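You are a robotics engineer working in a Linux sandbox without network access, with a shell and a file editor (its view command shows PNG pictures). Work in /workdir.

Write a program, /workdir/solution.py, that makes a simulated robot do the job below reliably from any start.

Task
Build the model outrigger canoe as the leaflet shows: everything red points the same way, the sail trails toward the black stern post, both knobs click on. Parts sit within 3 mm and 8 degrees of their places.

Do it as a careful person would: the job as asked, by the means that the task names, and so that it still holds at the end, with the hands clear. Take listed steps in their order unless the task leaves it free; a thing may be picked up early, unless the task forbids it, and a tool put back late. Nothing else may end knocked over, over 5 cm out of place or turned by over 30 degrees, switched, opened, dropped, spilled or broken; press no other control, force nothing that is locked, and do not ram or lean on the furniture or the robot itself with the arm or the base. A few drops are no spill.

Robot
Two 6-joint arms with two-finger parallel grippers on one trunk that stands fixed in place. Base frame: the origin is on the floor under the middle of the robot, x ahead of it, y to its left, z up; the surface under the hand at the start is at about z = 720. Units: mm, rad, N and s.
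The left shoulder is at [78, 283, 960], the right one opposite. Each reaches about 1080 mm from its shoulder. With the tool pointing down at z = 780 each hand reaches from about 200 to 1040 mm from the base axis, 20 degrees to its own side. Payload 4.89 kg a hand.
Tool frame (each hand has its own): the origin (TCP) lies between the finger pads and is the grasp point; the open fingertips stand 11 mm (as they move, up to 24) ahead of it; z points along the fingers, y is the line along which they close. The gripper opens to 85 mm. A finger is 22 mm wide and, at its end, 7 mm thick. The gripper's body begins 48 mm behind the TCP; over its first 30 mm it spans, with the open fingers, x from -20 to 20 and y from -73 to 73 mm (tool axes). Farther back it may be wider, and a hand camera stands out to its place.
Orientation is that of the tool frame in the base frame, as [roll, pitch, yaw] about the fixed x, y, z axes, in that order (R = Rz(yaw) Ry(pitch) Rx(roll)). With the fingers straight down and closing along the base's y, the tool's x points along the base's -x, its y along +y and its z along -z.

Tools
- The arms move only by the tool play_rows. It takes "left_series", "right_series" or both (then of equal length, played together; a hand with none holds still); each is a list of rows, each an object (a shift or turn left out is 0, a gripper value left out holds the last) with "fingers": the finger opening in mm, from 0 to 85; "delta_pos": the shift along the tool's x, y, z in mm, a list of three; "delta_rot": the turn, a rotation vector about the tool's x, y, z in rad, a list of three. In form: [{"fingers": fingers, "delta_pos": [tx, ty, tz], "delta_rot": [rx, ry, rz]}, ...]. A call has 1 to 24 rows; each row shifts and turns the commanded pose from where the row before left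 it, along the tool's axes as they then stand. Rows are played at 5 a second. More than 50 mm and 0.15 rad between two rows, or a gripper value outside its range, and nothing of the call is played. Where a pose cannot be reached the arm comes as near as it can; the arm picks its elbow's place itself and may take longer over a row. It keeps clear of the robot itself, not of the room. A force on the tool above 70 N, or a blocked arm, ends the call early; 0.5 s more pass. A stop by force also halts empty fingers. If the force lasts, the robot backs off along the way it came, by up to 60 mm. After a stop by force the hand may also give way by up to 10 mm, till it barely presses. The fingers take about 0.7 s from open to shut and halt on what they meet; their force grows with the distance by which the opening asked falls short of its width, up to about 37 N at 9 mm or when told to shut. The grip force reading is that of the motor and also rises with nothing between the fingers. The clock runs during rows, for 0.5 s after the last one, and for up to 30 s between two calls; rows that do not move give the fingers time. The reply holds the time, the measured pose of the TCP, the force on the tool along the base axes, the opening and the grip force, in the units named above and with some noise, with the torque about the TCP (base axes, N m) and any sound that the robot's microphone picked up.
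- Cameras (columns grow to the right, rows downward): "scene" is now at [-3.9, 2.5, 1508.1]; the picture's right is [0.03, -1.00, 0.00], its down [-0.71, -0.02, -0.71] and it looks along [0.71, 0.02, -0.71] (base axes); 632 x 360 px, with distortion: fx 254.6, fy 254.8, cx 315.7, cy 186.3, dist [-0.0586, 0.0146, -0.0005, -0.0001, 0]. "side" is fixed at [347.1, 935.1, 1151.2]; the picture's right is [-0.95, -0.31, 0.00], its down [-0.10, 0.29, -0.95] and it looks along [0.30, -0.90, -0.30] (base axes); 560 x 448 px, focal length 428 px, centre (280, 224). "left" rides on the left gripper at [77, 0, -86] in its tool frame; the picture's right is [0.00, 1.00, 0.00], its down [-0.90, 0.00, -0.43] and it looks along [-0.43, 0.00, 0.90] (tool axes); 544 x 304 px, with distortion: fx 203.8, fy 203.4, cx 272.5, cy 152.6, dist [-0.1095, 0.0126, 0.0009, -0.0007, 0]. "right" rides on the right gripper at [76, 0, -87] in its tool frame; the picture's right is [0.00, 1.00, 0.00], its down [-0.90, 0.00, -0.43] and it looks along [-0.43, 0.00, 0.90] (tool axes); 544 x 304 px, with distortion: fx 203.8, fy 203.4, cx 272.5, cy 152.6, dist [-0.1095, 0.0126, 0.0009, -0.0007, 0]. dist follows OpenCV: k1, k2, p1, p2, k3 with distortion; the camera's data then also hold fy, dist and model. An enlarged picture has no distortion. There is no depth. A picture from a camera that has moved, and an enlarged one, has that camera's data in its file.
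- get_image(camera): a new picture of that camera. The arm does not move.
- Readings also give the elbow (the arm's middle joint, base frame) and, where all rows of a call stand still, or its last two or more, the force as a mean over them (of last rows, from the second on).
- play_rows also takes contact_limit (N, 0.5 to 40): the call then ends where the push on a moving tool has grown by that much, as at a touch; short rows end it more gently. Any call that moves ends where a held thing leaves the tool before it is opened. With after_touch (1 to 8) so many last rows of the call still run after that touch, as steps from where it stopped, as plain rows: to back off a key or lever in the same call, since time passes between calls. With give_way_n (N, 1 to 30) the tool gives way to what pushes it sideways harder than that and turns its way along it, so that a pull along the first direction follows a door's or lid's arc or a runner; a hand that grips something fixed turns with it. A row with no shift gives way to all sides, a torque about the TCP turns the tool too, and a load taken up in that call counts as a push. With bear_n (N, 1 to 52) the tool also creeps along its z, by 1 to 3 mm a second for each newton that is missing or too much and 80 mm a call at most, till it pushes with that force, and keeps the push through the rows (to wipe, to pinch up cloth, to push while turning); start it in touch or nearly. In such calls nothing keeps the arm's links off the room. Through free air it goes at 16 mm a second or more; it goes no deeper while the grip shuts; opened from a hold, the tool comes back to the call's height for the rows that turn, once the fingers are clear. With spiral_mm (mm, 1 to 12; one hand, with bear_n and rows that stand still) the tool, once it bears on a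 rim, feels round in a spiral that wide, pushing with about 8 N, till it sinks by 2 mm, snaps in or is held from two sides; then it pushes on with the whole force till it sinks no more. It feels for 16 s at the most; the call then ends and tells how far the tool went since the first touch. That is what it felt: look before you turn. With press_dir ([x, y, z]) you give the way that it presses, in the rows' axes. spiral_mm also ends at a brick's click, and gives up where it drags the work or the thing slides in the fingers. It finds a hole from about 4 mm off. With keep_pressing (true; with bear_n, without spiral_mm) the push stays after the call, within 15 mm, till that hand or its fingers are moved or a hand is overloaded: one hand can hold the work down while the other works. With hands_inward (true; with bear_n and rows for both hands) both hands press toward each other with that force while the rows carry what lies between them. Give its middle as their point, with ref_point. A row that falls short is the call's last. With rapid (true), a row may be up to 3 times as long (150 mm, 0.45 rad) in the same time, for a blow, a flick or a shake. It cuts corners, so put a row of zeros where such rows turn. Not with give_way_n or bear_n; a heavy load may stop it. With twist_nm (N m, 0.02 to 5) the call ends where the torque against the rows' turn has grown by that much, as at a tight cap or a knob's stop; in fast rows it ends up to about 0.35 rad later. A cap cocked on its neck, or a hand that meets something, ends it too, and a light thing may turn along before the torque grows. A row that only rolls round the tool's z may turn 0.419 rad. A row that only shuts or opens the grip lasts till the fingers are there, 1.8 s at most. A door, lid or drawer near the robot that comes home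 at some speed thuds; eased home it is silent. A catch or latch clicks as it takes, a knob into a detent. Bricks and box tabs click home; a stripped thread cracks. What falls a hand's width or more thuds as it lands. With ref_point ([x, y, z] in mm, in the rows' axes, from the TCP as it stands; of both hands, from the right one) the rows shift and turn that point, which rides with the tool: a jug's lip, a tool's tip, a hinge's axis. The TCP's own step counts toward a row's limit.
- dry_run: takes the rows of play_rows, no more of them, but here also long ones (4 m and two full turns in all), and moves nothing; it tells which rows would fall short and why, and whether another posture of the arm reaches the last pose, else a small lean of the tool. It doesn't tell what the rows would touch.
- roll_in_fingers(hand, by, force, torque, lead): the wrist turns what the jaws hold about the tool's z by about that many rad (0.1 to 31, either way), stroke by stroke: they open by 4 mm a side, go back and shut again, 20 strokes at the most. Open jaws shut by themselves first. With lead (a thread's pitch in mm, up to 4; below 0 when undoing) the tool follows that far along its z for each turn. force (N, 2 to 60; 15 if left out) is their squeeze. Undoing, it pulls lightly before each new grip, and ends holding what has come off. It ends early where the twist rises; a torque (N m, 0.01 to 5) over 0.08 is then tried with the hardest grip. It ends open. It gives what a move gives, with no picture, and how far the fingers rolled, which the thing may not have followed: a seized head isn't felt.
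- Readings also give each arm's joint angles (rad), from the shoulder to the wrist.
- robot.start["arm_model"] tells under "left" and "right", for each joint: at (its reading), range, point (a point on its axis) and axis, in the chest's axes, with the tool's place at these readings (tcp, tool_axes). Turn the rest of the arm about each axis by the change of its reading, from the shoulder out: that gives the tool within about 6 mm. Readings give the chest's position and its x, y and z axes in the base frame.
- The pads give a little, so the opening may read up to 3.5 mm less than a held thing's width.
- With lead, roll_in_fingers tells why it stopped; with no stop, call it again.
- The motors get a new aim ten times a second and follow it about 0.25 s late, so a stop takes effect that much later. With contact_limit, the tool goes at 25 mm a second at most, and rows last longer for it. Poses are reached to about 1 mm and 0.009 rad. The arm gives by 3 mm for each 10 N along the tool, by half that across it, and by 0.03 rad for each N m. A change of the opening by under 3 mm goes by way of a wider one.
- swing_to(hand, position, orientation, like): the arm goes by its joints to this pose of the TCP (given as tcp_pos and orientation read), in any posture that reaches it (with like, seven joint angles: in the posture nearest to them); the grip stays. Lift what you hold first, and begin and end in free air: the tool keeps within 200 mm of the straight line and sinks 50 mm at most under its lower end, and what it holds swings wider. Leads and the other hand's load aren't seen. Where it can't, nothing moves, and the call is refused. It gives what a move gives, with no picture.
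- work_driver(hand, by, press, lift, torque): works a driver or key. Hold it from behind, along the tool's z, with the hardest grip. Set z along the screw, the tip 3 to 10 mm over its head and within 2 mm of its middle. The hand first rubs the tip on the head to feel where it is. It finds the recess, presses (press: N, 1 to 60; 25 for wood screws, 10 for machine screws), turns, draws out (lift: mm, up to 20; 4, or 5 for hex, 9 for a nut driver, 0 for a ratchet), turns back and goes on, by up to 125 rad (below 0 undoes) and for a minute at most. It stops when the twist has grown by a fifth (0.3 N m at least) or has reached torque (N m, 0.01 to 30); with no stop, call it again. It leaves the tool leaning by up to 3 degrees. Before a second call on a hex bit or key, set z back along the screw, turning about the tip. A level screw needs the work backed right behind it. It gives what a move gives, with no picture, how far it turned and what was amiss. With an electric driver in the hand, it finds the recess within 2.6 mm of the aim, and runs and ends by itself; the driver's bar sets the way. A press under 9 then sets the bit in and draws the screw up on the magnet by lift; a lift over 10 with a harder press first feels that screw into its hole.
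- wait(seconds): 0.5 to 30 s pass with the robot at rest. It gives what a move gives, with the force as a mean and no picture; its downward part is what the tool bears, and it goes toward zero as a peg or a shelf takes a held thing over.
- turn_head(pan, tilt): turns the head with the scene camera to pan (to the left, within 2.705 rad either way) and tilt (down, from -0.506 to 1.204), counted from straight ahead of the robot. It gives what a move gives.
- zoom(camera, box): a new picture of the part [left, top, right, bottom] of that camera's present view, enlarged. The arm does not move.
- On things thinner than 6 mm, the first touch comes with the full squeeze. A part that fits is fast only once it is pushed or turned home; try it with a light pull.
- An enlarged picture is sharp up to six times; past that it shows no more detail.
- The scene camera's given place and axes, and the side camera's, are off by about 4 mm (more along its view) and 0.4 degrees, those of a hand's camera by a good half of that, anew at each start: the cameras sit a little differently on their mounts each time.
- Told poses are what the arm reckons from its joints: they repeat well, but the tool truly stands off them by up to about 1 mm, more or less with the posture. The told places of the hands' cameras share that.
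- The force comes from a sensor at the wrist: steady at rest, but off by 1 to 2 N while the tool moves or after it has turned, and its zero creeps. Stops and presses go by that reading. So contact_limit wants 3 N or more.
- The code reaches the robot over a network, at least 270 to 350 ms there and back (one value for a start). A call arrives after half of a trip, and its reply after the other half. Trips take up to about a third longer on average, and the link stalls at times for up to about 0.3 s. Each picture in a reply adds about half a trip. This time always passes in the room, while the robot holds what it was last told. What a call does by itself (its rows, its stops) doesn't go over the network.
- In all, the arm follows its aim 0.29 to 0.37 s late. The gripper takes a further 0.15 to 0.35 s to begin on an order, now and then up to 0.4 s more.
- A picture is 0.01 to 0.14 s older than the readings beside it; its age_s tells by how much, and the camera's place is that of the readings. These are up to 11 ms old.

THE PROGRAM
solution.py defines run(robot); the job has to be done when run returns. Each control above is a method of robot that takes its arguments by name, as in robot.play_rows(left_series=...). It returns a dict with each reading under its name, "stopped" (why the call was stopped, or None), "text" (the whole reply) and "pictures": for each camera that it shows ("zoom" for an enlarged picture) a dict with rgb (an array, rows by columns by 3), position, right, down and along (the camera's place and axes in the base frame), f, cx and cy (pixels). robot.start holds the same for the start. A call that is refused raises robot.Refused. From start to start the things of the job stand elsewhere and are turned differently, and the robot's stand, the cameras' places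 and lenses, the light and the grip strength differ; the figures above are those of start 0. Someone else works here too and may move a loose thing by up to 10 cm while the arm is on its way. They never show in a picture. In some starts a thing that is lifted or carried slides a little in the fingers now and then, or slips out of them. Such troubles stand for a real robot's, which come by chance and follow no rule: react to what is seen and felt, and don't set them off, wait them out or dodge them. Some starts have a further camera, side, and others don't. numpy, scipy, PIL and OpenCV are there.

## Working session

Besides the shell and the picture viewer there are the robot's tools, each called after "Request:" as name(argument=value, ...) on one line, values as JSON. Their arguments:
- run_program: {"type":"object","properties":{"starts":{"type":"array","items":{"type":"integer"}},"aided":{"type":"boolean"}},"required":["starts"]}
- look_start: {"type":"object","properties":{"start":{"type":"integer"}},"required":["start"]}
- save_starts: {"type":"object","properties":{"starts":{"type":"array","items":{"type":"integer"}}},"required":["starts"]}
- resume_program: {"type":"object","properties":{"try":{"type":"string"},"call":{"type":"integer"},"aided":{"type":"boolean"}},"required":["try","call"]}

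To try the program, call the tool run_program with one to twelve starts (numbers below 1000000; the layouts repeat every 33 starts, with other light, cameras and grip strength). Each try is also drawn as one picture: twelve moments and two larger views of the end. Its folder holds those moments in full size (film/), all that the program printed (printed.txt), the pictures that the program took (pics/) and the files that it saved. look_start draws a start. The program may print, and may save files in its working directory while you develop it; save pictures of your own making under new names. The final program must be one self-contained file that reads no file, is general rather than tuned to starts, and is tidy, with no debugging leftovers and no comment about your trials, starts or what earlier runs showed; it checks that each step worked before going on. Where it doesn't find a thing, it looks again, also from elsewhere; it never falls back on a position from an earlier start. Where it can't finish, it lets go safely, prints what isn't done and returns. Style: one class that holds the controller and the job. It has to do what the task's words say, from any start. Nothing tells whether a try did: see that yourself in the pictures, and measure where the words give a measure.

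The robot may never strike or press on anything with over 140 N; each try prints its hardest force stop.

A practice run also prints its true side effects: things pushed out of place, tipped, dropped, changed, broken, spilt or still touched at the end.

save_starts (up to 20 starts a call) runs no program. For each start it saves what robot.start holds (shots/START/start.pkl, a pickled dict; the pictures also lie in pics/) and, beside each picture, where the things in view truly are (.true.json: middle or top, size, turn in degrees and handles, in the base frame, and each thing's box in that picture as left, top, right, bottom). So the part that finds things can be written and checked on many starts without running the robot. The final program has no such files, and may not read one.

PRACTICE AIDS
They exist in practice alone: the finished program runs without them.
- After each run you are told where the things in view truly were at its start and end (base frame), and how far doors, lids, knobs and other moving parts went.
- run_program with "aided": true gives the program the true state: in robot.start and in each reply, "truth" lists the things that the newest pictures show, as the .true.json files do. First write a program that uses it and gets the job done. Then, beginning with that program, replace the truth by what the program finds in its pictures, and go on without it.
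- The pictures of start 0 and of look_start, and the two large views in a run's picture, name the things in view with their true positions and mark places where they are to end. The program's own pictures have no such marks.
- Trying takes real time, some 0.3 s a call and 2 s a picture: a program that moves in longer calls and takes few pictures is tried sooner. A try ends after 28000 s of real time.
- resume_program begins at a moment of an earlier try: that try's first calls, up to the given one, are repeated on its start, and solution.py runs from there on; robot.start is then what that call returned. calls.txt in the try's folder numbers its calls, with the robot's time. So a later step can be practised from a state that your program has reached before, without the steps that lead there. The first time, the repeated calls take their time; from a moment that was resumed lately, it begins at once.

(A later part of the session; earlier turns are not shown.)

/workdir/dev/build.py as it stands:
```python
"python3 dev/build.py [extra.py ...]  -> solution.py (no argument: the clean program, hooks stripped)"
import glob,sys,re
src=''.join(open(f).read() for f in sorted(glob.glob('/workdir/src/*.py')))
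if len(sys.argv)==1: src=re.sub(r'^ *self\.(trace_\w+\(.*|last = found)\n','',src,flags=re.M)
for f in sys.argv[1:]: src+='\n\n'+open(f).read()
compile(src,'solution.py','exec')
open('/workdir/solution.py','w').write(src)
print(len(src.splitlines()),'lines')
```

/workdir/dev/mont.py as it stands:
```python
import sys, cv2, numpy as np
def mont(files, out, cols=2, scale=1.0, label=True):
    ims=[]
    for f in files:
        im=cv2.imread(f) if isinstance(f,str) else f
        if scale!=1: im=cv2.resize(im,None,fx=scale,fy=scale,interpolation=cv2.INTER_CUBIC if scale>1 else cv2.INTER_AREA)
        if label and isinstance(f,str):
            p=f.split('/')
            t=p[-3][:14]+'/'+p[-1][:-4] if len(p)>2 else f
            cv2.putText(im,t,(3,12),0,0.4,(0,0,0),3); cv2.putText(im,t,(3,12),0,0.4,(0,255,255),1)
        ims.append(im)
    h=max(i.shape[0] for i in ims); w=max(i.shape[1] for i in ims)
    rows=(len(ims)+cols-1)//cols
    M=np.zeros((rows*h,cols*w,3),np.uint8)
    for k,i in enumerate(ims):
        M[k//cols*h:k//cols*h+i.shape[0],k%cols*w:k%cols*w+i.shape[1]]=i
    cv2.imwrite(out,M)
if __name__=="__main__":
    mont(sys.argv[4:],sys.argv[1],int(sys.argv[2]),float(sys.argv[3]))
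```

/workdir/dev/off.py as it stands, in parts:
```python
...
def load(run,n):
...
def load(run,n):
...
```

```bash
cd /workdir && cat src/10_robot.py; python3 dev/build.py; awk 'length>120{print FILENAME": "FNR": "length}' solution.py; python3 -m pyflakes solution.py 2>&1 | head; grep -n "trace_\|self.last" solution.py
```

```text
class CanoeBuilder:
    """Controls the robot and does the job. A step that goes wrong raises RuntimeError."""

    def __init__(self, robot):
        self.robot, self.state = robot, robot.start
        self.random = np.random.default_rng(0)
        self.lenses = dict(robot.start["pictures"])
        self.aim = {hand: self.tool(hand) for hand in SIDE}
        self.mount = {hand: inv(self.tool(hand)) @ self.told_pose(self.lenses[hand]) for hand in SIDE}
        self.trim = np.eye(4)   # how the head's camera stands off its told place
        self.table = 720.0
        self.heard = ""
        self.fixtures = {}      # name: pose
        self.loose = []         # sightings of the parts that lie about
        self.trail = []         # where a part was taken hold of or lost during the present try
        self.upset = {}         # name of a kind that had a mishap: where a part may have fallen
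        self.built = {}         # number of the step: part
        self.held = None        # hand, kind, grip (the tool's pose in the part's frame), width

    # ------------------------------------------------------------ moving

    def tool(self, hand):
        turn = Rotation.from_euler("xyz", self.state[hand + "_orientation"])
        return frame(self.state[hand + "_tcp_pos"], turn.as_rotvec())

    def joints(self, hand):
        return np.delete(self.state[hand + "_joint angles"], 2)

    def opening(self, hand):
        return float(self.state[hand + "_grip_width"])

    def play(self, hand, rows, **options):
        """Plays rows; False if the robot stopped them."""
        for first in range(0, len(rows), 24):
            self.state = self.robot.play_rows(**{hand + "_series": rows[first:first + 24]}, **options)
            self.heard += str(self.state.get("heard", ""))
            if self.state["stopped"]:
                self.aim[hand] = self.tool(hand)
                return False
        return True

    def follow(self, hand, poses, **options):
        rows = []
        for pose in poses:
            step = inv(self.aim[hand]) @ pose
            rows.append({"delta_pos": step[:3, 3].tolist(), "delta_rot": turn_of(step).tolist()})
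            self.aim[hand] = pose
        return self.play(hand, rows, **options)

    def line(self, start, goal, stride):
        step = inv(start) @ goal
        count = int(max(norm(step[:3, 3]) / stride, norm(turn_of(step)) / 0.14)) + 1
        return [start @ frame(step[:3, 3] * share, turn_of(step) * share)
                for share in np.arange(1, count + 1) / count]

    def move(self, hand, poses):
        """Moves through free air, comes to rest, and corrects the aim by where the hand then stands.

        The arm rounds its poses, so only a part of a small miss is put down to the aim.
        """
        if not self.follow(hand, poses + poses[-1:]):
            raise RuntimeError(f"the {hand} hand was {self.state['stopped']}")
        goal, tool = poses[-1], self.tool(hand)
        shift, turn = (tool - goal)[:3, 3], turn_of(tool @ inv(goal))
        self.aim[hand] = frame(turn=turn - 0.75 * np.clip(turn, -0.006, 0.006)) @ goal
        self.aim[hand][:3, 3] = tool[:3, 3] - 0.7 * np.clip(shift, -0.6, 0.6)
        if norm(shift) > 6 or norm(turn) > 0.05:
            raise RuntimeError(f"the {hand} hand fell short")

    def glide(self, hand, goal, stride=15):
        self.move(hand, self.line(self.aim[hand], goal, stride))

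    def feel(self, hand, goal, stride, limit):
        """Moves straight until something pushes back; tells whether it did."""
        way = unit(goal[:3, 3] - self.aim[hand][:3, 3])
        if self.follow(hand, self.line(self.aim[hand], goal, stride), contact_limit=limit):
            return False
        if "row's line" in self.state["stopped"]:
            self.aim[hand] = frame(way * (way @ (self.tool(hand) - goal)[:3, 3])) @ goal
        return True

    def set_fingers(self, hand, width):
        self.play(hand, [{"fingers": float(width)}, {}])

    def bodies(self, without=None):
        parts = [part for part in (*self.loose, *self.built.values()) if part is not without]
        return ([(FIXTURES[name], pose) for name, pose in self.fixtures.items() if name != without]
                + [(part.kind.shape, part.pose) for part in parts])

    def keep_out(self):
        return [(KEEP_OUT[name], pose) for name, pose in self.fixtures.items() if name in KEEP_OUT]

    def arm_balls(self, hand, joints, balls):
        tools, centres, radii = arm_frames(hand, joints)
        return np.concatenate([centres, carried(tools, balls)], 1), np.r_[radii, balls[:, 3]]

    def load_balls(self, hand):
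        """Balls around the gripper as it is now and around what it holds."""
        balls = hand_balls(round(self.opening(hand)))
        if self.held and self.held.hand == hand:
            load = part_balls(self.held.kind.name)
            return np.r_[balls, np.c_[apply(inv(self.held.grip), load[:, :3]), load[:, 3]]]
        return balls

    def room(self, hand, joints, balls, without=None):
        """The gap between the arm, in each of these postures, and the things on the table."""
        centres, radii = self.arm_balls(hand, joints, balls)
        over_table = (centres[..., 2] - radii).min(1) - self.table - 36
        return gap_to_bodies(centres, radii, self.bodies(without) + self.keep_out(), over_table)

    def find_path(self, hand, goal):
        """Postures that lead from the present one to the goal without touching anything."""
        start, balls = joints_for(hand, self.aim[hand])[0][0], self.load_balls(hand)
        other, other_radii = self.arm_balls(OTHER[hand], self.joints(OTHER[hand]), self.load_balls(OTHER[hand]))

        def gaps(joints):
            apart = gap_to_balls(*self.arm_balls(hand, joints, balls), other[0], other_radii)
            least = np.minimum(self.room(hand, joints, balls), apart - 10)
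            if self.held and self.held.hand == hand:
                poses = arm_frames(hand, joints)[0] @ inv(self.held.grip)
                return gap_to_own_arm(hand, joints, self.held.kind, poses, least)
            return least

        ends = np.array([start, goal])
        end_gaps = gaps(ends)

        def free(joints):
            away = cdist(joints * JOINT_COST, ends * JOINT_COST)
            return gaps(joints) > np.minimum((end_gaps + 30 * away).min(1), ROOMY) - 1.5

        def between(a, b):
            return np.linspace(a, b, int(norm((b - a) * JOINT_COST) / 0.04) + 2)

        if free(between(start, goal)).all():
            return ends
        for scatter, count in ((0.25, 40), (0.5, 80), (0.9, 120)):
            share = np.clip(self.random.uniform(-0.6, 1.6, (count, 1)), 0, 1)
            nodes = start + share * (goal - start) + (
                self.random.normal(size=(count, 6)) * self.random.uniform(0, scatter, (count, 1)) / JOINT_COST)
            nodes[:, 1] -= self.random.uniform(0, 0.2 + scatter / 2, count)
            nodes = np.clip(nodes, JOINT_LOW, JOINT_HIGH)
            nodes = np.r_[ends, nodes[free(nodes)]]
            lengths, cleared = cdist(nodes * JOINT_COST, nodes * JOINT_COST) + 0.1, set()
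            for _ in range(150):
                previous = dijkstra(lengths, indices=1, return_predecessors=True)[1]
                path = [0]
                while previous[path[-1]] >= 0:
                    path.append(previous[path[-1]])
                if len(path) == 1:
                    break
                for a, b in zip(path, path[1:]):
                    if (a, b) not in cleared and not free(between(nodes[a], nodes[b])).all():
                        lengths[a, b] = lengths[b, a] = np.inf
                        break
                    cleared.add((a, b))
                else:
                    return nodes[path]
        raise RuntimeError(f"no free way for the {hand} arm")

    def travel(self, hand, goal):
        """Takes the hand to a pose by a free way and lets it come to rest."""
        joints, reachable = joints_for(hand, goal)
        if not reachable[0]:
            raise RuntimeError(f"the {hand} arm does not reach")
        path, poses = self.find_path(hand, joints[0]), [self.aim[hand]]
        for a, b in zip(path, path[1:]):
            fine = np.linspace(0, 1, 60)
            tools = arm_frames(hand, a + fine[:, None] * (b - a))[0]
            turns = Rotation.from_matrix(tools[:, :3, :3])
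            effort = np.r_[0, np.cumsum(np.maximum(norm(np.diff(tools[:, :3, 3], axis=0), axis=1) / 44,
                                                   (turns[:-1].inv() * turns[1:]).magnitude() / 0.135))]
            pace = np.r_[0.4, np.ones(int(effort[-1] + 0.2)), 0.4]
            shares = np.interp(np.cumsum(pace) / pace.sum() * effort[-1], effort, fine)
            for pose in arm_frames(hand, a + shares[:, None] * (b - a))[0]:
                poses += self.line(poses[-1], pose, 49)
        self.move(hand, poses[1:])

    def park(self, hand):
        """Takes the hand out to its side, clear of the work and of the head's view."""
        side = SIDE[hand]
        rest = axes_frame((500, 600 * side, self.table + 270), (-0.4 * side, 1, 0), -Z)
        if norm(self.aim[hand][:3, 3] - rest[:3, 3]) > 20:
            joints = joints_for(hand, rest)[0]
            joints[0, 5] = np.clip(self.joints(hand)[5], -2, 2)
            self.travel(hand, arm_frames(hand, joints)[0][0])
2017 lines
python3.13: No module named pyflakes
```

Request:
run_program(starts=[32,130,133,120,142,118,111,112,113,114,115,116])

```text
start 32: the program ran to its end; ended at 644 s after 285 calls; force stops 0; side effects: none; picture: runs/026_start32/film.png
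truly, at the start (base frame, mm): outrigger float middle [773.0, -429.0, 731.0], turned -179.0 degrees; strut middle [672.0, 402.0, 743.0], turned 10.0 degrees; boom middle [654.0, -303.0, 725.0], turned -85.0 degrees; strut middle [921.0, 226.0, 743.0], turned -174.0 degrees; boom middle [816.0, -316.0, 725.0], turned -58.0 degrees; canoe seat middle [967.0, -301.0, 724.0], turned 152.0 degrees; prow board middle [530.0, 249.0, 726.0], turned 176.0 degrees; stern post middle [758.0, 268.0, 779.0], turned -95.0 degrees; mast middle [650.0, 292.0, 777.0], turned -95.0 degrees; sail middle [820.0, 280.0, 855.0], turned -95.0 degrees; boom knob middle [593.0, -140.0, 728.0], turned 161.0 degrees; boom knob middle [543.0, -182.0, 728.0], turned 154.0 degrees; canoe hull middle [735.0, -30.0, 764.0], turned -90.0 degrees; parts block middle [710.0, 287.0, 746.0], turned -95.0 degrees; leaflet middle [962.0, -25.0, 853.0], turned -85.0 degrees; green coral middle [659.0, -517.0, 749.0], turned -90.0 degrees
truly, at the end (base frame, mm): outrigger float middle [670.0, -50.0, 755.0], turned -90.0 degrees; strut middle [670.0, -100.0, 777.0], turned -35.0 degrees; boom middle [728.0, -100.0, 793.0], turned -90.0 degrees; boom middle [727.0, 40.0, 793.0], turned -90.0 degrees; canoe seat middle [786.0, -4.0, 792.0], turned 90.0 degrees; prow board middle [785.0, -204.0, 798.0], turned -90.0 degrees; stern post middle [785.0, 135.0, 825.0], turned -90.0 degrees; mast middle [785.0, -54.0, 817.0], turned -120.0 degrees; sail middle [783.0, -5.0, 948.0], turned -89.0 degrees; boom knob middle [785.0, 40.0, 807.0], turned 97.0 degrees; boom knob middle [785.0, -100.0, 807.0], turned 163.0 degrees; pink coral middle [659.0, -573.0, 753.0], turned -90.0 degrees; green coral middle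 [659.0, -517.0, 749.0], turned -90.0 degrees; ballast weight middle [640.0, -665.0, 728.0], turned -90.0 degrees; yellow coral middle [713.0, -573.0, 761.0], turned -40.0 degrees; purple coral middle [713.0, -518.0, 757.0], turned -90.0 degrees
the canoe is built

start 130: the program ran to its end; ended at 2562 s after 529 calls; force stops 0; side effects: none; picture: runs/026_start130/film.png
truly, at the start (base frame, mm): outrigger float middle [701.0, -259.0, 731.0], turned 173.0 degrees; strut middle [1002.0, 382.0, 743.0], turned -156.0 degrees; boom middle [588.0, -180.0, 725.0], turned -95.0 degrees; strut middle [820.0, 299.0, 743.0], turned -163.0 degrees; boom middle [817.0, 3.0, 725.0], turned -169.0 degrees; canoe seat middle [827.0, -120.0, 724.0], turned 108.0 degrees; prow board middle [457.0, 362.0, 726.0], turned -139.0 degrees; stern post middle [796.0, 430.0, 779.0], turned -89.0 degrees; mast middle [685.0, 442.0, 777.0], turned -89.0 degrees; sail middle [855.0, 450.0, 855.0], turned -89.0 degrees; boom knob middle [587.0, -117.0, 728.0], turned -25.0 degrees; boom knob middle [899.0, -167.0, 728.0], turned 23.0 degrees; canoe hull middle [685.0, 120.0, 764.0], turned -90.0 degrees; parts block middle [745.0, 444.0, 746.0], turned -89.0 degrees; green coral middle [609.0, -367.0, 749.0], turned -90.0 degrees; purple coral middle [663.0, -367.0, 757.0], turned -90.0 degrees
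truly, at the end (base frame, mm): outrigger float middle [620.0, 100.0, 755.0], turned -90.0 degrees; strut middle [620.0, 51.0, 777.0], turned -162.0 degrees; boom middle [588.0, -179.0, 725.0], turned -95.0 degrees; strut middle [643.0, 52.0, 742.0], turned -150.0 degrees; boom middle [817.0, 3.0, 725.0], turned -169.0 degrees; canoe seat middle [827.0, -120.0, 724.0], turned 108.0 degrees; prow board middle [457.0, 362.0, 726.0], turned -139.0 degrees; stern post middle [796.0, 430.0, 779.0], turned -89.0 degrees; mast middle [685.0, 442.0, 777.0], turned -89.0 degrees; sail middle [855.0, 450.0, 855.0], turned -89.0 degrees; boom knob middle [587.0, -117.0, 728.0], turned -25.0 degrees; boom knob middle [899.0, -167.0, 728.0], turned 23.0 degrees; ballast weight middle [590.0, -515.0, 728.0], turned -90.0 degrees; pink coral middle [609.0, -423.0, 753.0], turned -90.0 degrees; top knob middle [690.0, -515.0, 737.0], turned -90.0 degrees; yellow coral middle [663.0, -423.0, 761.0], turned -40.0 degrees
the float has slipped
the right hand was stopped in row 1 (right hand): the held thing left the tool; the commanded pose is now the measured one
the left hand was stopped in row 12 (left hand): the held thing left the tool; the commanded pose is now the measured one
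the strut has slipped
no grip reaches the strut
no grip reaches the strut
no grip reaches the strut
no grip reaches the strut
no grip reaches the strut
no grip reaches the strut
not built in: strut, boom, boom, knob, knob, seat, prow board, stern post, mast, sail

start 133: the program ran to its end; ended at 645 s after 284 calls; force stops 0; side effects: none; picture: runs/026_start133/film.png
truly, at the start (base frame, mm): outrigger float middle [931.0, -310.0, 731.0], turned -158.0 degrees; strut middle [884.0, 123.0, 743.0], turned -130.0 degrees; boom middle [625.0, -165.0, 725.0], turned 100.0 degrees; strut middle [611.0, -46.0, 743.0], turned 175.0 degrees; boom middle [639.0, -286.0, 725.0], turned 105.0 degrees; canoe seat middle [750.0, -176.0, 724.0], turned -141.0 degrees; prow board middle [534.0, 316.0, 726.0], turned 42.0 degrees; stern post middle [816.0, 354.0, 779.0], turned -81.0 degrees; mast middle [705.0, 352.0, 777.0], turned -81.0 degrees; sail middle [873.0, 382.0, 855.0], turned -81.0 degrees; boom knob middle [816.0, -206.0, 728.0], turned 84.0 degrees; boom knob middle [870.0, -22.0, 728.0], turned 68.0 degrees; parts block middle [765.0, 361.0, 746.0], turned -81.0 degrees; canoe hull middle [735.0, 70.0, 764.0], turned -90.0 degrees; green coral middle [659.0, -417.0, 749.0], turned -90.0 degrees
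truly, at the end (base frame, mm): outrigger float middle [670.0, 50.0, 755.0], turned -90.0 degrees; strut middle [670.0, 140.0, 777.0], turned -165.0 degrees; boom middle [728.0, 139.0, 793.0], turned 90.0 degrees; strut middle [670.0, 0.0, 777.0], turned 176.0 degrees; boom middle [728.0, 0.0, 793.0], turned 90.0 degrees; canoe seat middle [785.0, 95.0, 792.0], turned -90.0 degrees; prow board middle [785.0, -104.0, 798.0], turned -90.0 degrees; stern post middle [785.0, 234.0, 825.0], turned -90.0 degrees; mast middle [785.0, 46.0, 817.0], turned -105.0 degrees; sail middle [789.0, 97.0, 947.0], turned -93.0 degrees; boom knob middle [785.0, 0.0, 807.0], turned 96.0 degrees; boom knob middle [785.0, 140.0, 807.0], turned 110.0 degrees; ballast weight middle [640.0, -565.0, 728.0], turned -90.0 degrees; pink coral middle [659.0, -473.0, 753.0], turned -90.0 degrees; green coral middle [659.0, -417.0, 749.0], turned -90.0 degrees; yellow coral middle [713.0, -473.0, 761.0], turned -40.0 degrees
the canoe is built

start 120: the program ran to its end; ended at 637 s after 275 calls; force stops 0; side effects: none; picture: runs/026_start120/film.png
truly, at the start (base frame, mm): outrigger float middle [728.0, -301.0, 731.0], turned 5.0 degrees; strut middle [824.0, 294.0, 743.0], turned 82.0 degrees; boom middle [544.0, -169.0, 725.0], turned -83.0 degrees; strut middle [610.0, 89.0, 743.0], turned -86.0 degrees; boom middle [873.0, -210.0, 725.0], turned 122.0 degrees; canoe seat middle [1061.0, -232.0, 724.0], turned 112.0 degrees; prow board middle [883.0, 192.0, 726.0], turned 82.0 degrees; stern post middle [855.0, 385.0, 779.0], turned -94.0 degrees; mast middle [746.0, 408.0, 777.0], turned -94.0 degrees; sail middle [916.0, 398.0, 855.0], turned -94.0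 degrees; boom knob middle [781.0, -362.0, 728.0], turned 36.0 degrees; boom knob middle [921.0, -330.0, 728.0], turned -129.0 degrees; green coral middle [659.0, -417.0, 749.0], turned -90.0 degrees; purple coral middle [713.0, -418.0, 757.0], turned -90.0 degrees; parts block middle [806.0, 403.0, 746.0], turned -94.0 degrees; pink coral middle [767.0, -417.0, 753.0], turned -40.0 degrees
truly, at the end (base frame, mm): outrigger float middle [670.0, 49.0, 755.0], turned -90.0 degrees; strut middle [670.0, 139.0, 777.0], turned 72.0 degrees; boom middle [727.0, 139.0, 793.0], turned -90.0 degrees; strut middle [670.0, 0.0, 777.0], turned -98.0 degrees; boom middle [728.0, -1.0, 793.0], turned 90.0 degrees; canoe seat middle [785.0, 96.0, 792.0], turned 90.0 degrees; prow board middle [785.0, -104.0, 798.0], turned -90.0 degrees; stern post middle [785.0, 235.0, 825.0], turned -89.0 degrees; mast middle [785.0, 45.0, 817.0], turned -120.0 degrees; sail middle [785.0, 94.0, 948.0], turned -90.0 degrees; boom knob middle [785.0, 0.0, 807.0], turned 119.0 degrees; boom knob middle [785.0, 140.0, 807.0], turned -113.0 degrees; ballast weight middle [640.0, -565.0, 728.0], turned -90.0 degrees; pink coral middle [659.0, -473.0, 753.0], turned -90.0 degrees; green coral middle [659.0, -417.0, 749.0], turned -90.0 degrees; yellow coral middle [713.0, -473.0, 761.0], turned -40.0 degrees
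the canoe is built

start 142: the program ran to its end; ended at 607 s after 270 calls; force stops 0; side effects: none; picture: runs/026_start142/film.png
truly, at the start (base frame, mm): outrigger float middle [572.0, -428.0, 731.0], turned 9.0 degrees; strut middle [559.0, 267.0, 743.0], turned 109.0 degrees; boom middle [699.0, -301.0, 725.0], turned -88.0 degrees; strut middle [517.0, 185.0, 743.0], turned -65.0 degrees; boom middle [564.0, -251.0, 725.0], turned -87.0 degrees; canoe seat middle [522.0, -151.0, 724.0], turned 81.0 degrees; prow board middle [480.0, 260.0, 726.0], turned -5.0 degrees; stern post middle [814.0, 319.0, 779.0], turned -83.0 degrees; mast middle [703.0, 322.0, 777.0], turned -83.0 degrees; sail middle [872.0, 344.0, 855.0], turned -83.0 degrees; boom knob middle [843.0, -438.0, 728.0], turned 135.0 degrees; boom knob middle [833.0, -208.0, 728.0], turned -96.0 degrees; canoe hull middle [685.0, -30.0, 764.0], turned -90.0 degrees; parts block middle [763.0, 329.0, 746.0], turned -83.0 degrees; green coral middle [609.0, -517.0, 749.0], turned -90.0 degrees
truly, at the end (base frame, mm): outrigger float middle [620.0, -50.0, 755.0], turned -90.0 degrees; strut middle [620.0, 40.0, 777.0], turned -163.0 degrees; boom middle [677.0, -100.0, 793.0], turned -90.0 degrees; strut middle [620.0, -100.0, 777.0], turned -85.0 degrees; boom middle [678.0, 39.0, 793.0], turned -90.0 degrees; canoe seat middle [735.0, -5.0, 792.0], turned 90.0 degrees; prow board middle [734.0, -204.0, 798.0], turned -90.0 degrees; stern post middle [735.0, 135.0, 825.0], turned -90.0 degrees; mast middle [735.0, -54.0, 817.0], turned -105.0 degrees; sail middle [739.0, -4.0, 947.0], turned -94.0 degrees; boom knob middle [735.0, 40.0, 807.0], turned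 49.0 degrees; boom knob middle [735.0, -100.0, 807.0], turned -78.0 degrees; pink coral middle [609.0, -573.0, 753.0], turned -90.0 degrees; green coral middle [609.0, -517.0, 749.0], turned -90.0 degrees; ballast weight middle [590.0, -665.0, 728.0], turned -90.0 degrees; yellow coral middle [663.0, -573.0, 761.0], turned -40.0 degrees
the canoe is built

start 118: the program ran to its end; ended at 712 s after 306 calls; force stops 0; side effects: none; picture: runs/026_start118/film.png
truly, at the start (base frame, mm): outrigger float middle [856.0, -253.0, 731.0], turned -5.0 degrees; strut middle [651.0, 432.0, 743.0], turned 74.0 degrees; boom middle [723.0, -173.0, 725.0], turned -93.0 degrees; strut middle [1044.0, 383.0, 743.0], turned -155.0 degrees; boom middle [601.0, 0.0, 725.0], turned 11.0 degrees; canoe seat middle [851.0, -327.0, 724.0], turned -87.0 degrees; prow board middle [585.0, 268.0, 726.0], turned -7.0 degrees; stern post middle [890.0, 370.0, 779.0], turned -86.0 degrees; mast middle [779.0, 377.0, 777.0], turned -86.0 degrees; sail middle [948.0, 392.0, 855.0], turned -86.0 degrees; boom knob middle [965.0, -87.0, 728.0], turned -76.0 degrees; boom knob middle [834.0, -194.0, 728.0], turned 180.0 degrees
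truly, at the end (base frame, mm): outrigger float middle [770.0, 50.0, 755.0], turned -90.0 degrees; strut middle [769.0, 0.0, 777.0], turned 41.0 degrees; boom middle [827.0, 0.0, 793.0], turned -90.0 degrees; strut middle [770.0, 140.0, 777.0], turned 167.0 degrees; boom middle [827.0, 140.0, 793.0], turned -90.0 degrees; canoe seat middle [885.0, 96.0, 792.0], turned 91.0 degrees; prow board middle [885.0, -104.0, 798.0], turned -90.0 degrees; stern post middle [885.0, 235.0, 825.0], turned -90.0 degrees; mast middle [885.0, 46.0, 817.0], turned -122.0 degrees; sail middle [886.0, 95.0, 948.0], turned -92.0 degrees; boom knob middle [885.0, 0.0, 807.0], turned -110.0 degrees; boom knob middle [885.0, 140.0, 807.0], turned -131.0 degrees; ballast weight middle [740.0, -565.0, 728.0], turned -90.0 degrees; pink coral middle [759.0, -473.0, 753.0], turned -90.0 degrees; green coral middle [759.0, -417.0, 749.0], turned -90.0 degrees; yellow coral middle [813.0, -473.0, 761.0], turned -40.0 degrees
the canoe is built

start 111: the program ran to its end; ended at 674 s after 296 calls; force stops 0; side effects: none; picture: runs/026_start111/film.png
truly, at the start (base frame, mm): outrigger float middle [655.0, -419.0, 731.0], turned 169.0 degrees; strut middle [634.0, 399.0, 743.0], turned 114.0 degrees; boom middle [535.0, -190.0, 725.0], turned -124.0 degrees; strut middle [843.0, 227.0, 743.0], turned 120.0 degrees; boom middle [940.0, -355.0, 725.0], turned 17.0 degrees; canoe seat middle [876.0, -355.0, 724.0], turned -172.0 degrees; prow board middle [773.0, 212.0, 726.0], turned 10.0 degrees; stern post middle [682.0, 279.0, 779.0], turned -88.0 degrees; mast middle [571.0, 289.0, 777.0], turned -88.0 degrees; sail middle [741.0, 300.0, 855.0], turned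 -88.0 degrees; boom knob middle [815.0, -288.0, 728.0], turned 63.0 degrees; boom knob middle [865.0, 6.0, 728.0], turned 32.0 degrees; parts block middle [631.0, 292.0, 746.0], turned -88.0 degrees
truly, at the end (base frame, mm): outrigger float middle [670.0, -50.0, 755.0], turned -90.0 degrees; strut middle [670.0, -100.0, 777.0], turned 65.0 degrees; boom middle [728.0, 40.0, 793.0], turned -90.0 degrees; strut middle [670.0, 40.0, 777.0], turned -168.0 degrees; boom middle [728.0, -100.0, 793.0], turned -90.0 degrees; canoe seat middle [785.0, -4.0, 792.0], turned -90.0 degrees; prow board middle [785.0, -204.0, 798.0], turned -90.0 degrees; stern post middle [786.0, 134.0, 825.0], turned -90.0 degrees; mast middle [785.0, -54.0, 817.0], turned -105.0 degrees; sail middle [786.0, -3.0, 947.0], turned -89.0 degrees; boom knob middle [785.0, 40.0, 807.0], turned 23.0 degrees; boom knob middle [785.0, -100.0, 807.0], turned 7.0 degrees; pink coral middle [659.0, -573.0, 753.0], turned -90.0 degrees; green coral middle [659.0, -517.0, 749.0], turned -90.0 degrees; ballast weight middle [640.0, -665.0, 728.0], turned -90.0 degrees; yellow coral middle [713.0, -573.0, 761.0], turned -40.0 degrees
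the canoe is built

start 112: the program ran to its end; ended at 603 s after 279 calls; force stops 0; side effects: none; picture: runs/026_start112/film.png
truly, at the start (base frame, mm): outrigger float middle [736.0, -481.0, 731.0], turned -7.0 degrees; strut middle [833.0, 110.0, 743.0], turned -49.0 degrees; boom middle [417.0, -207.0, 725.0], turned 24.0 degrees; strut middle [705.0, 135.0, 743.0], turned -153.0 degrees; boom middle [507.0, -416.0, 725.0], turned -49.0 degrees; canoe seat middle [766.0, -368.0, 724.0], turned -26.0 degrees; prow board middle [493.0, 348.0, 726.0], turned -60.0 degrees; stern post middle [824.0, 238.0, 779.0], turned -104.0 degrees; mast middle [721.0, 280.0, 777.0], turned -104.0 degrees; sail middle [887.0, 241.0, 855.0], turned -104.0 degrees; boom knob middle [902.0, -443.0, 728.0], turned 160.0 degrees; boom knob middle [847.0, -180.0, 728.0], turned -140.0 degrees; canoe hull middle [685.0, -80.0, 764.0], turned -90.0 degrees; parts block middle [780.0, 265.0, 746.0], turned -104.0 degrees; green coral middle [609.0, -567.0, 749.0], turned -90.0 degrees; purple coral middle [663.0, -568.0, 757.0], turned -90.0 degrees
truly, at the end (base frame, mm): outrigger float middle [620.0, -100.0, 755.0], turned -90.0 degrees; strut middle [620.0, -10.0, 777.0], turned -112.0 degrees; boom middle [677.0, -10.0, 793.0], turned 90.0 degrees; strut middle [620.0, -150.0, 777.0], turned 175.0 degrees; boom middle [678.0, -150.0, 793.0], turned 90.0 degrees; canoe seat middle [735.0, -54.0, 792.0], turned -90.0 degrees; prow board middle [735.0, -254.0, 798.0], turned -90.0 degrees; stern post middle [734.0, 85.0, 825.0], turned -90.0 degrees; mast middle [735.0, -104.0, 817.0], turned -136.0 degrees; sail middle [735.0, -53.0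, 947.0], turned -91.0 degrees; boom knob middle [735.0, -150.0, 807.0], turned -166.0 degrees; boom knob middle [735.0, -10.0, 807.0], turned -169.0 degrees; pink coral middle [609.0, -623.0, 753.0], turned -90.0 degrees; green coral middle [609.0, -567.0, 749.0], turned -90.0 degrees; yellow coral middle [663.0, -623.0, 761.0], turned -40.0 degrees; purple coral middle [663.0, -568.0, 757.0], turned -90.0 degrees
the canoe is built

start 113: the program ran to its end; ended at 686 s after 285 calls; force stops 0; side effects: none; picture: runs/026_start113/film.png
truly, at the start (base frame, mm): outrigger float middle [748.0, -353.0, 731.0], turned -1.0 degrees; strut middle [593.0, 271.0, 727.0], turned -168.0 degrees; boom middle [813.0, -209.0, 725.0], turned -86.0 degrees; strut middle [658.0, 150.0, 743.0], turned -77.0 degrees; boom middle [869.0, -270.0, 725.0], turned 105.0 degrees; canoe seat middle [1041.0, -283.0, 724.0], turned -12.0 degrees; prow board middle [869.0, 294.0, 734.0], turned -149.0 degrees; stern post middle [746.0, 344.0, 779.0], turned -90.0 degrees; mast middle [636.0, 359.0, 777.0], turned -90.0 degrees; sail middle [806.0, 362.0, 855.0], turned -90.0 degrees; boom knob middle [975.0, -358.0, 728.0], turned -109.0 degrees; boom knob middle [653.0, -423.0, 728.0], turned -10.0 degrees; parts block middle [696.0, 359.0, 746.0], turned -90.0 degrees; green coral middle [709.0, -467.0, 749.0], turned -90.0 degrees; purple coral middle [763.0, -468.0, 757.0], turned -90.0 degrees; canoe hull middle [785.0, 20.0, 764.0], turned -90.0 degrees
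truly, at the end (base frame, mm): outrigger float middle [720.0, -1.0, 755.0], turned -90.0 degrees; strut middle [720.0, 89.0, 777.0], turned 165.0 degrees; boom middle [778.0, -50.0, 793.0], turned -90.0 degrees; strut middle [720.0, -50.0, 777.0], turned -87.0 degrees; boom middle [778.0, 89.0, 793.0], turned 90.0 degrees; canoe seat middle [835.0, 46.0, 792.0], turned 90.0 degrees; prow board middle [835.0, -154.0, 798.0], turned -90.0 degrees; stern post middle [835.0, 185.0, 825.0], turned -90.0 degrees; mast middle [835.0, -4.0, 817.0], turned -150.0 degrees; sail middle [835.0, 45.0, 948.0], turned -90.0 degrees; boom knob middle [835.0, -50.0, 807.0], turned -98.0 degrees; boom knob middle [835.0, 90.0, 807.0], turned 4.0 degrees; pink coral middle [709.0, -523.0, 753.0], turned -90.0 degrees; ballast weight middle [690.0, -615.0, 728.0], turned -90.0 degrees; green coral middle [709.0, -467.0, 749.0], turned -90.0 degrees; yellow coral middle [763.0, -523.0, 761.0], turned -40.0 degrees
the fingers did not get hold of the float
the canoe is built

start 114: the program ran to its end; ended at 967 s after 417 calls; force stops 0; side effects: none; picture: runs/026_start114/film.png
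truly, at the start (base frame, mm): outrigger float middle [753.0, -329.0, 731.0], turned -1.0 degrees; strut middle [584.0, 130.0, 743.0], turned -76.0 degrees; boom middle [669.0, -156.0, 725.0], turned 95.0 degrees; strut middle [597.0, -23.0, 743.0], turned -87.0 degrees; boom middle [869.0, 25.0, 725.0], turned -9.0 degrees; canoe seat middle [1075.0, -226.0, 724.0], turned -16.0 degrees; prow board middle [916.0, 424.0, 726.0], turned -110.0 degrees; stern post middle [751.0, 345.0, 779.0], turned -88.0 degrees; mast middle [641.0, 356.0, 777.0], turned -88.0 degrees; sail middle [811.0, 365.0, 855.0], turned -88.0 degrees; boom knob middle [573.0, -265.0, 728.0], turned 38.0 degrees; boom knob middle [928.0, -174.0, 728.0], turned -1.0 degrees; green coral middle [659.0, -417.0, 749.0], turned -90.0 degrees; parts block middle [701.0, 358.0, 746.0], turned -88.0 degrees; purple coral middle [713.0, -418.0, 757.0], turned -90.0 degrees; pink coral middle [767.0, -417.0, 753.0], turned -40.0 degrees
truly, at the end (base frame, mm): outrigger float middle [670.0, 49.0, 755.0], turned -90.0 degrees; strut middle [670.0, -1.0, 777.0], turned -180.0 degrees; boom middle [728.0, 139.0, 793.0], turned 90.0 degrees; strut middle [670.0, 139.0, 777.0], turned -73.0 degrees; boom middle [728.0, 0.0, 793.0], turned 90.0 degrees; canoe seat middle [785.0, 96.0, 792.0], turned 90.0 degrees; prow board middle [785.0, -105.0, 798.0], turned -90.0 degrees; stern post middle [785.0, 235.0, 825.0], turned -90.0 degrees; mast middle [785.0, 45.0, 817.0], turned -120.0 degrees; sail middle [785.0, 95.0, 948.0], turned -90.0 degrees; boom knob middle [785.0, 140.0, 807.0], turned 178.0 degrees; boom knob middle [785.0, 0.0, 807.0], turned -7.0 degrees; ballast weight middle [640.0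, -565.0, 728.0], turned -90.0 degrees; pink coral middle [659.0, -473.0, 753.0], turned -90.0 degrees; green coral middle [659.0, -417.0, 749.0], turned -90.0 degrees; yellow coral middle [713.0, -473.0, 761.0], turned -40.0 degrees
the strut is not in its place
the prow board cannot be handed over
the canoe is built

start 115: the program ran to its end; ended at 657 s after 289 calls; force stops 0; side effects: none; picture: runs/026_start115/film.png
truly, at the start (base frame, mm): outrigger float middle [745.0, -442.0, 731.0], turned 8.0 degrees; strut middle [752.0, 390.0, 743.0], turned -74.0 degrees; boom middle [590.0, -294.0, 725.0], turned -70.0 degrees; strut middle [894.0, 148.0, 743.0], turned -47.0 degrees; boom middle [643.0, -375.0, 725.0], turned 95.0 degrees; canoe seat middle [880.0, -141.0, 724.0], turned 21.0 degrees; prow board middle [670.0, 389.0, 726.0], turned 96.0 degrees; stern post middle [795.0, 270.0, 779.0], turned -90.0 degrees; mast middle [685.0, 285.0, 777.0], turned -90.0 degrees; sail middle [855.0, 288.0, 855.0], turned -90.0 degrees; boom knob middle [923.0, -250.0, 728.0], turned -52.0 degrees; boom knob middle [714.0, -256.0, 728.0], turned 115.0 degrees; canoe hull middle [735.0, -30.0, 764.0], turned -90.0 degrees; parts block middle [745.0, 285.0, 746.0], turned -90.0 degrees
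truly, at the end (base frame, mm): outrigger float middle [670.0, -50.0, 755.0], turned -90.0 degrees; strut middle [670.0, -99.0, 777.0], turned -119.0 degrees; boom middle [728.0, -100.0, 793.0], turned -90.0 degrees; strut middle [671.0, 41.0, 777.0], turned -167.0 degrees; boom middle [728.0, 40.0, 793.0], turned 90.0 degrees; canoe seat middle [786.0, -4.0, 792.0], turned 90.0 degrees; prow board middle [785.0, -204.0, 798.0], turned -90.0 degrees; stern post middle [785.0, 135.0, 825.0], turned -90.0 degrees; mast middle [784.0, -54.0, 817.0], turned -105.0 degrees; sail middle [784.0, -3.0, 947.0], turned -91.0 degrees; boom knob middle [785.0, -100.0, 807.0], turned -23.0 degrees; boom knob middle [785.0, 40.0, 807.0], turned 54.0 degrees; pink coral middle [659.0, -573.0, 753.0], turned -90.0 degrees; green coral middle [659.0, -517.0, 749.0], turned -90.0 degrees; ballast weight middle [640.0, -665.0, 728.0], turned -90.0 degrees; yellow coral middle [713.0, -573.0, 761.0], turned -40.0 degrees
the canoe is built

start 116: the program ran to its end; ended at 641 s after 286 calls; force stops 0; side effects: none; picture: runs/026_start116/film.png
truly, at the start (base frame, mm): outrigger float middle [822.0, -394.0, 731.0], turned -174.0 degrees; strut middle [810.0, 187.0, 743.0], turned 51.0 degrees; boom middle [720.0, -232.0, 725.0], turned -60.0 degrees; strut middle [522.0, 208.0, 743.0], turned -28.0 degrees; boom middle [810.0, -54.0, 725.0], turned -174.0 degrees; canoe seat middle [550.0, -385.0, 724.0], turned 16.0 degrees; prow board middle [625.0, 446.0, 726.0], turned -158.0 degrees; stern post middle [785.0, 337.0, 779.0], turned -91.0 degrees; mast middle [675.0, 354.0, 777.0], turned -91.0 degrees; sail middle [846.0, 354.0, 855.0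], turned -91.0 degrees; boom knob middle [765.0, -319.0, 728.0], turned 43.0 degrees; boom knob middle [835.0, -336.0, 728.0], turned -120.0 degrees; canoe hull middle [685.0, 20.0, 764.0], turned -90.0 degrees; green coral middle [609.0, -467.0, 749.0], turned -90.0 degrees; purple coral middle [663.0, -468.0, 757.0], turned -90.0 degrees; pink coral middle [717.0, -467.0, 753.0], turned -40.0 degrees
truly, at the end (base frame, mm): outrigger float middle [620.0, 0.0, 755.0], turned -90.0 degrees; strut middle [620.0, 90.0, 777.0], turned 76.0 degrees; boom middle [678.0, 90.0, 793.0], turned -90.0 degrees; strut middle [620.0, -50.0, 777.0], turned -40.0 degrees; boom middle [677.0, -50.0, 793.0], turned 90.0 degrees; canoe seat middle [734.0, 45.0, 792.0], turned 90.0 degrees; prow board middle [736.0, -154.0, 798.0], turned -89.0 degrees; stern post middle [735.0, 185.0, 825.0], turned -90.0 degrees; mast middle [735.0, -4.0, 817.0], turned -119.0 degrees; sail middle [738.0, 45.0, 948.0], turned -92.0 degrees; boom knob middle [735.0, 90.0, 807.0], turned -6.0 degrees; boom knob middle [735.0, -50.0, 807.0], turned -83.0 degrees; pink coral middle [609.0, -523.0, 753.0], turned -90.0 degrees; ballast weight middle [590.0, -615.0, 728.0], turned -90.0 degrees; green coral middle [609.0, -467.0, 749.0], turned -90.0 degrees; yellow coral middle [663.0, -523.0, 761.0], turned -40.0 degrees
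the canoe is built
```

```bash
cd /workdir && cp solution.py dev/keep/clean_026.py && cp -r src dev/keep/src_026 && ls runs/026_start130/pics | wc -l && ls runs/026_start130/pics | tail -4 && cat dev/pp.py
```

```text
500
588_zoom.json
588_zoom.png
590_zoom.json
590_zoom.png
import sys; sys.path.insert(0,'/workdir/dev')
from mont import mont
import cv2,glob,os
run,a,b,cols,w=sys.argv[1],*map(int,sys.argv[2:6])
ims=[]
fs=sorted(glob.glob(f'/workdir/runs/{run}/pics/*_zoom.png'),key=lambda f:int(os.path.basename(f).split('_')[0]))
for f in fs:
    n=int(os.path.basename(f).split('_')[0])
    if a<=n<=b:
        im=cv2.imread(f); im=cv2.resize(im,(w,w*9//16),interpolation=cv2.INTER_AREA); cv2.putText(im,str(n),(3,14),0,.5,(0,255,255),1); ims.append(im)
mont(ims,'/tmp/m.png',cols)
```

View /workdir/runs/026_start130/film.png

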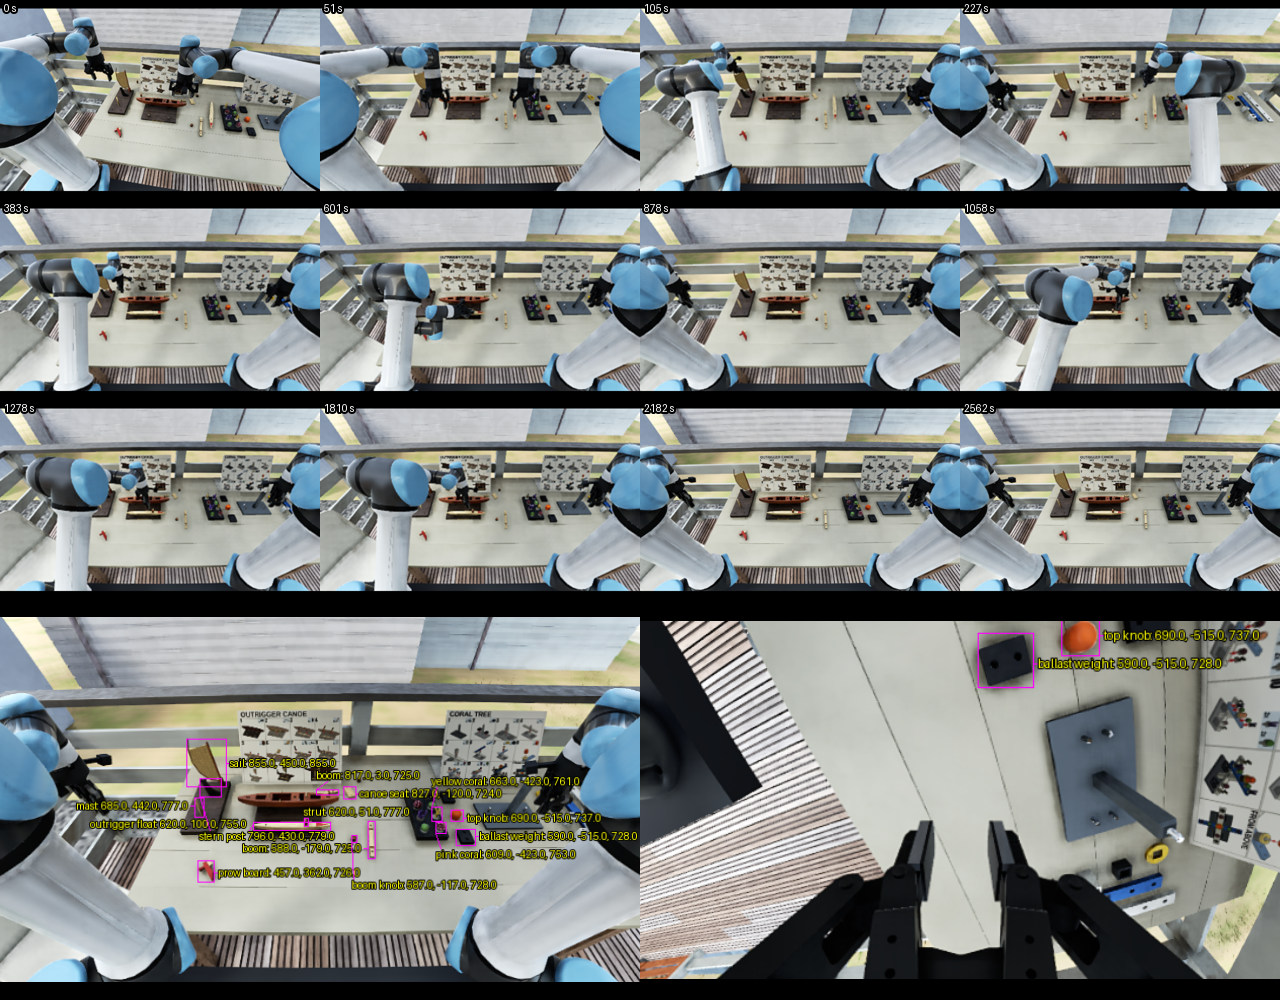

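```bash
cd /workdir && python3 - <<'E'
import glob,json,os
for f in sorted(glob.glob('runs/026_start130/pics/*_zoom.json'),key=lambda f:int(os.path.basename(f).split('_')[0])):
    d=json.load(open(f)); n=int(os.path.basename(f).split('_')[0])
    if 150<n<330 and d['position'][2]<1400: print(n,[round(a) for a in d['position']],end=' | ')
E
grep -n "held thing" -B1 -A1 runs/026_start130/calls.txt | head -20; sed -n 170,215p runs/026_start130/calls.txt | cut -c1-100
```

```text
156 [622, 72, 880] | 159 [621, 71, 863] | 163 [622, 71, 903] | 166 [820, 222, 886] | 196 [621, 47, 981] | 198 [422, 46, 872] | 200 [784, 48, 917] | 203 [822, 294, 982] | 205 [740, 156, 918] | 207 [903, 157, 917] | 209 [998, 477, 966] | 213 [666, -360, 967] | 216 [873, 28, 936] | 218 [678, 30, 902] | 222 [699, 152, 862] | 225 [712, -72, 829] | 232 [957, 457, 882] | 240 [595, 96, 920] | 244 [593, 96, 897] | 247 [576, 126, 917] | 250 [682, 29, 903] | 252 [644, -65, 861] | 255 [744, 109, 862] | 258 [679, 72, 903] | 260 [645, -32, 886] | 262 [744, 224, 866] | 265 [681, 28, 902] | 268 [743, 109, 863] | 270 [644, -110, 913] | 273 [679, 72, 903] | 275 [645, -32, 886] | 277 [746, 224, 865] | 280 [682, 28, 902] | 283 [743, 109, 863] | 285 [644, -110, 913] | 298 [682, 29, 904] | 301 [742, 109, 864] | 303 [643, -111, 913] | 308 [681, 29, 902] | 311 [742, 109, 863] | 313 [645, -110, 914] | 316 [694, 23, 968] | 318 [743, 109, 863] | 320 [644, -111, 913] | 323 [678, 72, 903] | 326 [745, -7, 862] | 328 [645, -111, 912] | 170 470.8 s play_rows
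171 471.1 s zoom
172 482.9 s play_rows
173 483.2 s zoom
174 488.3 s play_rows
175 491.5 s play_rows
176 491.8 s zoom
177 496.0 s play_rows
178 500.6 s play_rows
179 500.9 s zoom
180 505.8 s play_rows
181 506.1 s zoom
182 512.3 s play_rows
183 515.0 s play_rows
184 515.3 s zoom
185 521.6 s play_rows
186 525.3 s play_rows
187 525.7 s zoom
188 537.2 s play_rows
189 537.5 s zoom
190 569.6 s play_rows
191 575.6 s play_rows
192 576.7 s play_rows
193 577.1 s zoom
194 579.3 s play_rows
195 581.9 s play_rows
196 583.8 s play_rows
197 585.7 s play_rows
198 587.3 s play_rows
199 593.3 s play_rows
200 595.1 s play_rows
201 595.4 s zoom
202 597.4 s play_rows
203 601.2 s play_rows
204 601.6 s zoom
205 603.8 s play_rows
206 606.1 s play_rows
207 606.4 s zoom
208 640.9 s play_rows
209 641.3 s zoom
210 644.7 s play_rows
211 645.1 s zoom
212 651.3 s play_rows
213 653.2 s play_rows
214 653.6 s zoom
215 686.7 s play_rows
```

```bash
cd /workdir && python3 dev/pp.py 026_start130 216 262 4 440
```

```text
(no output)
```

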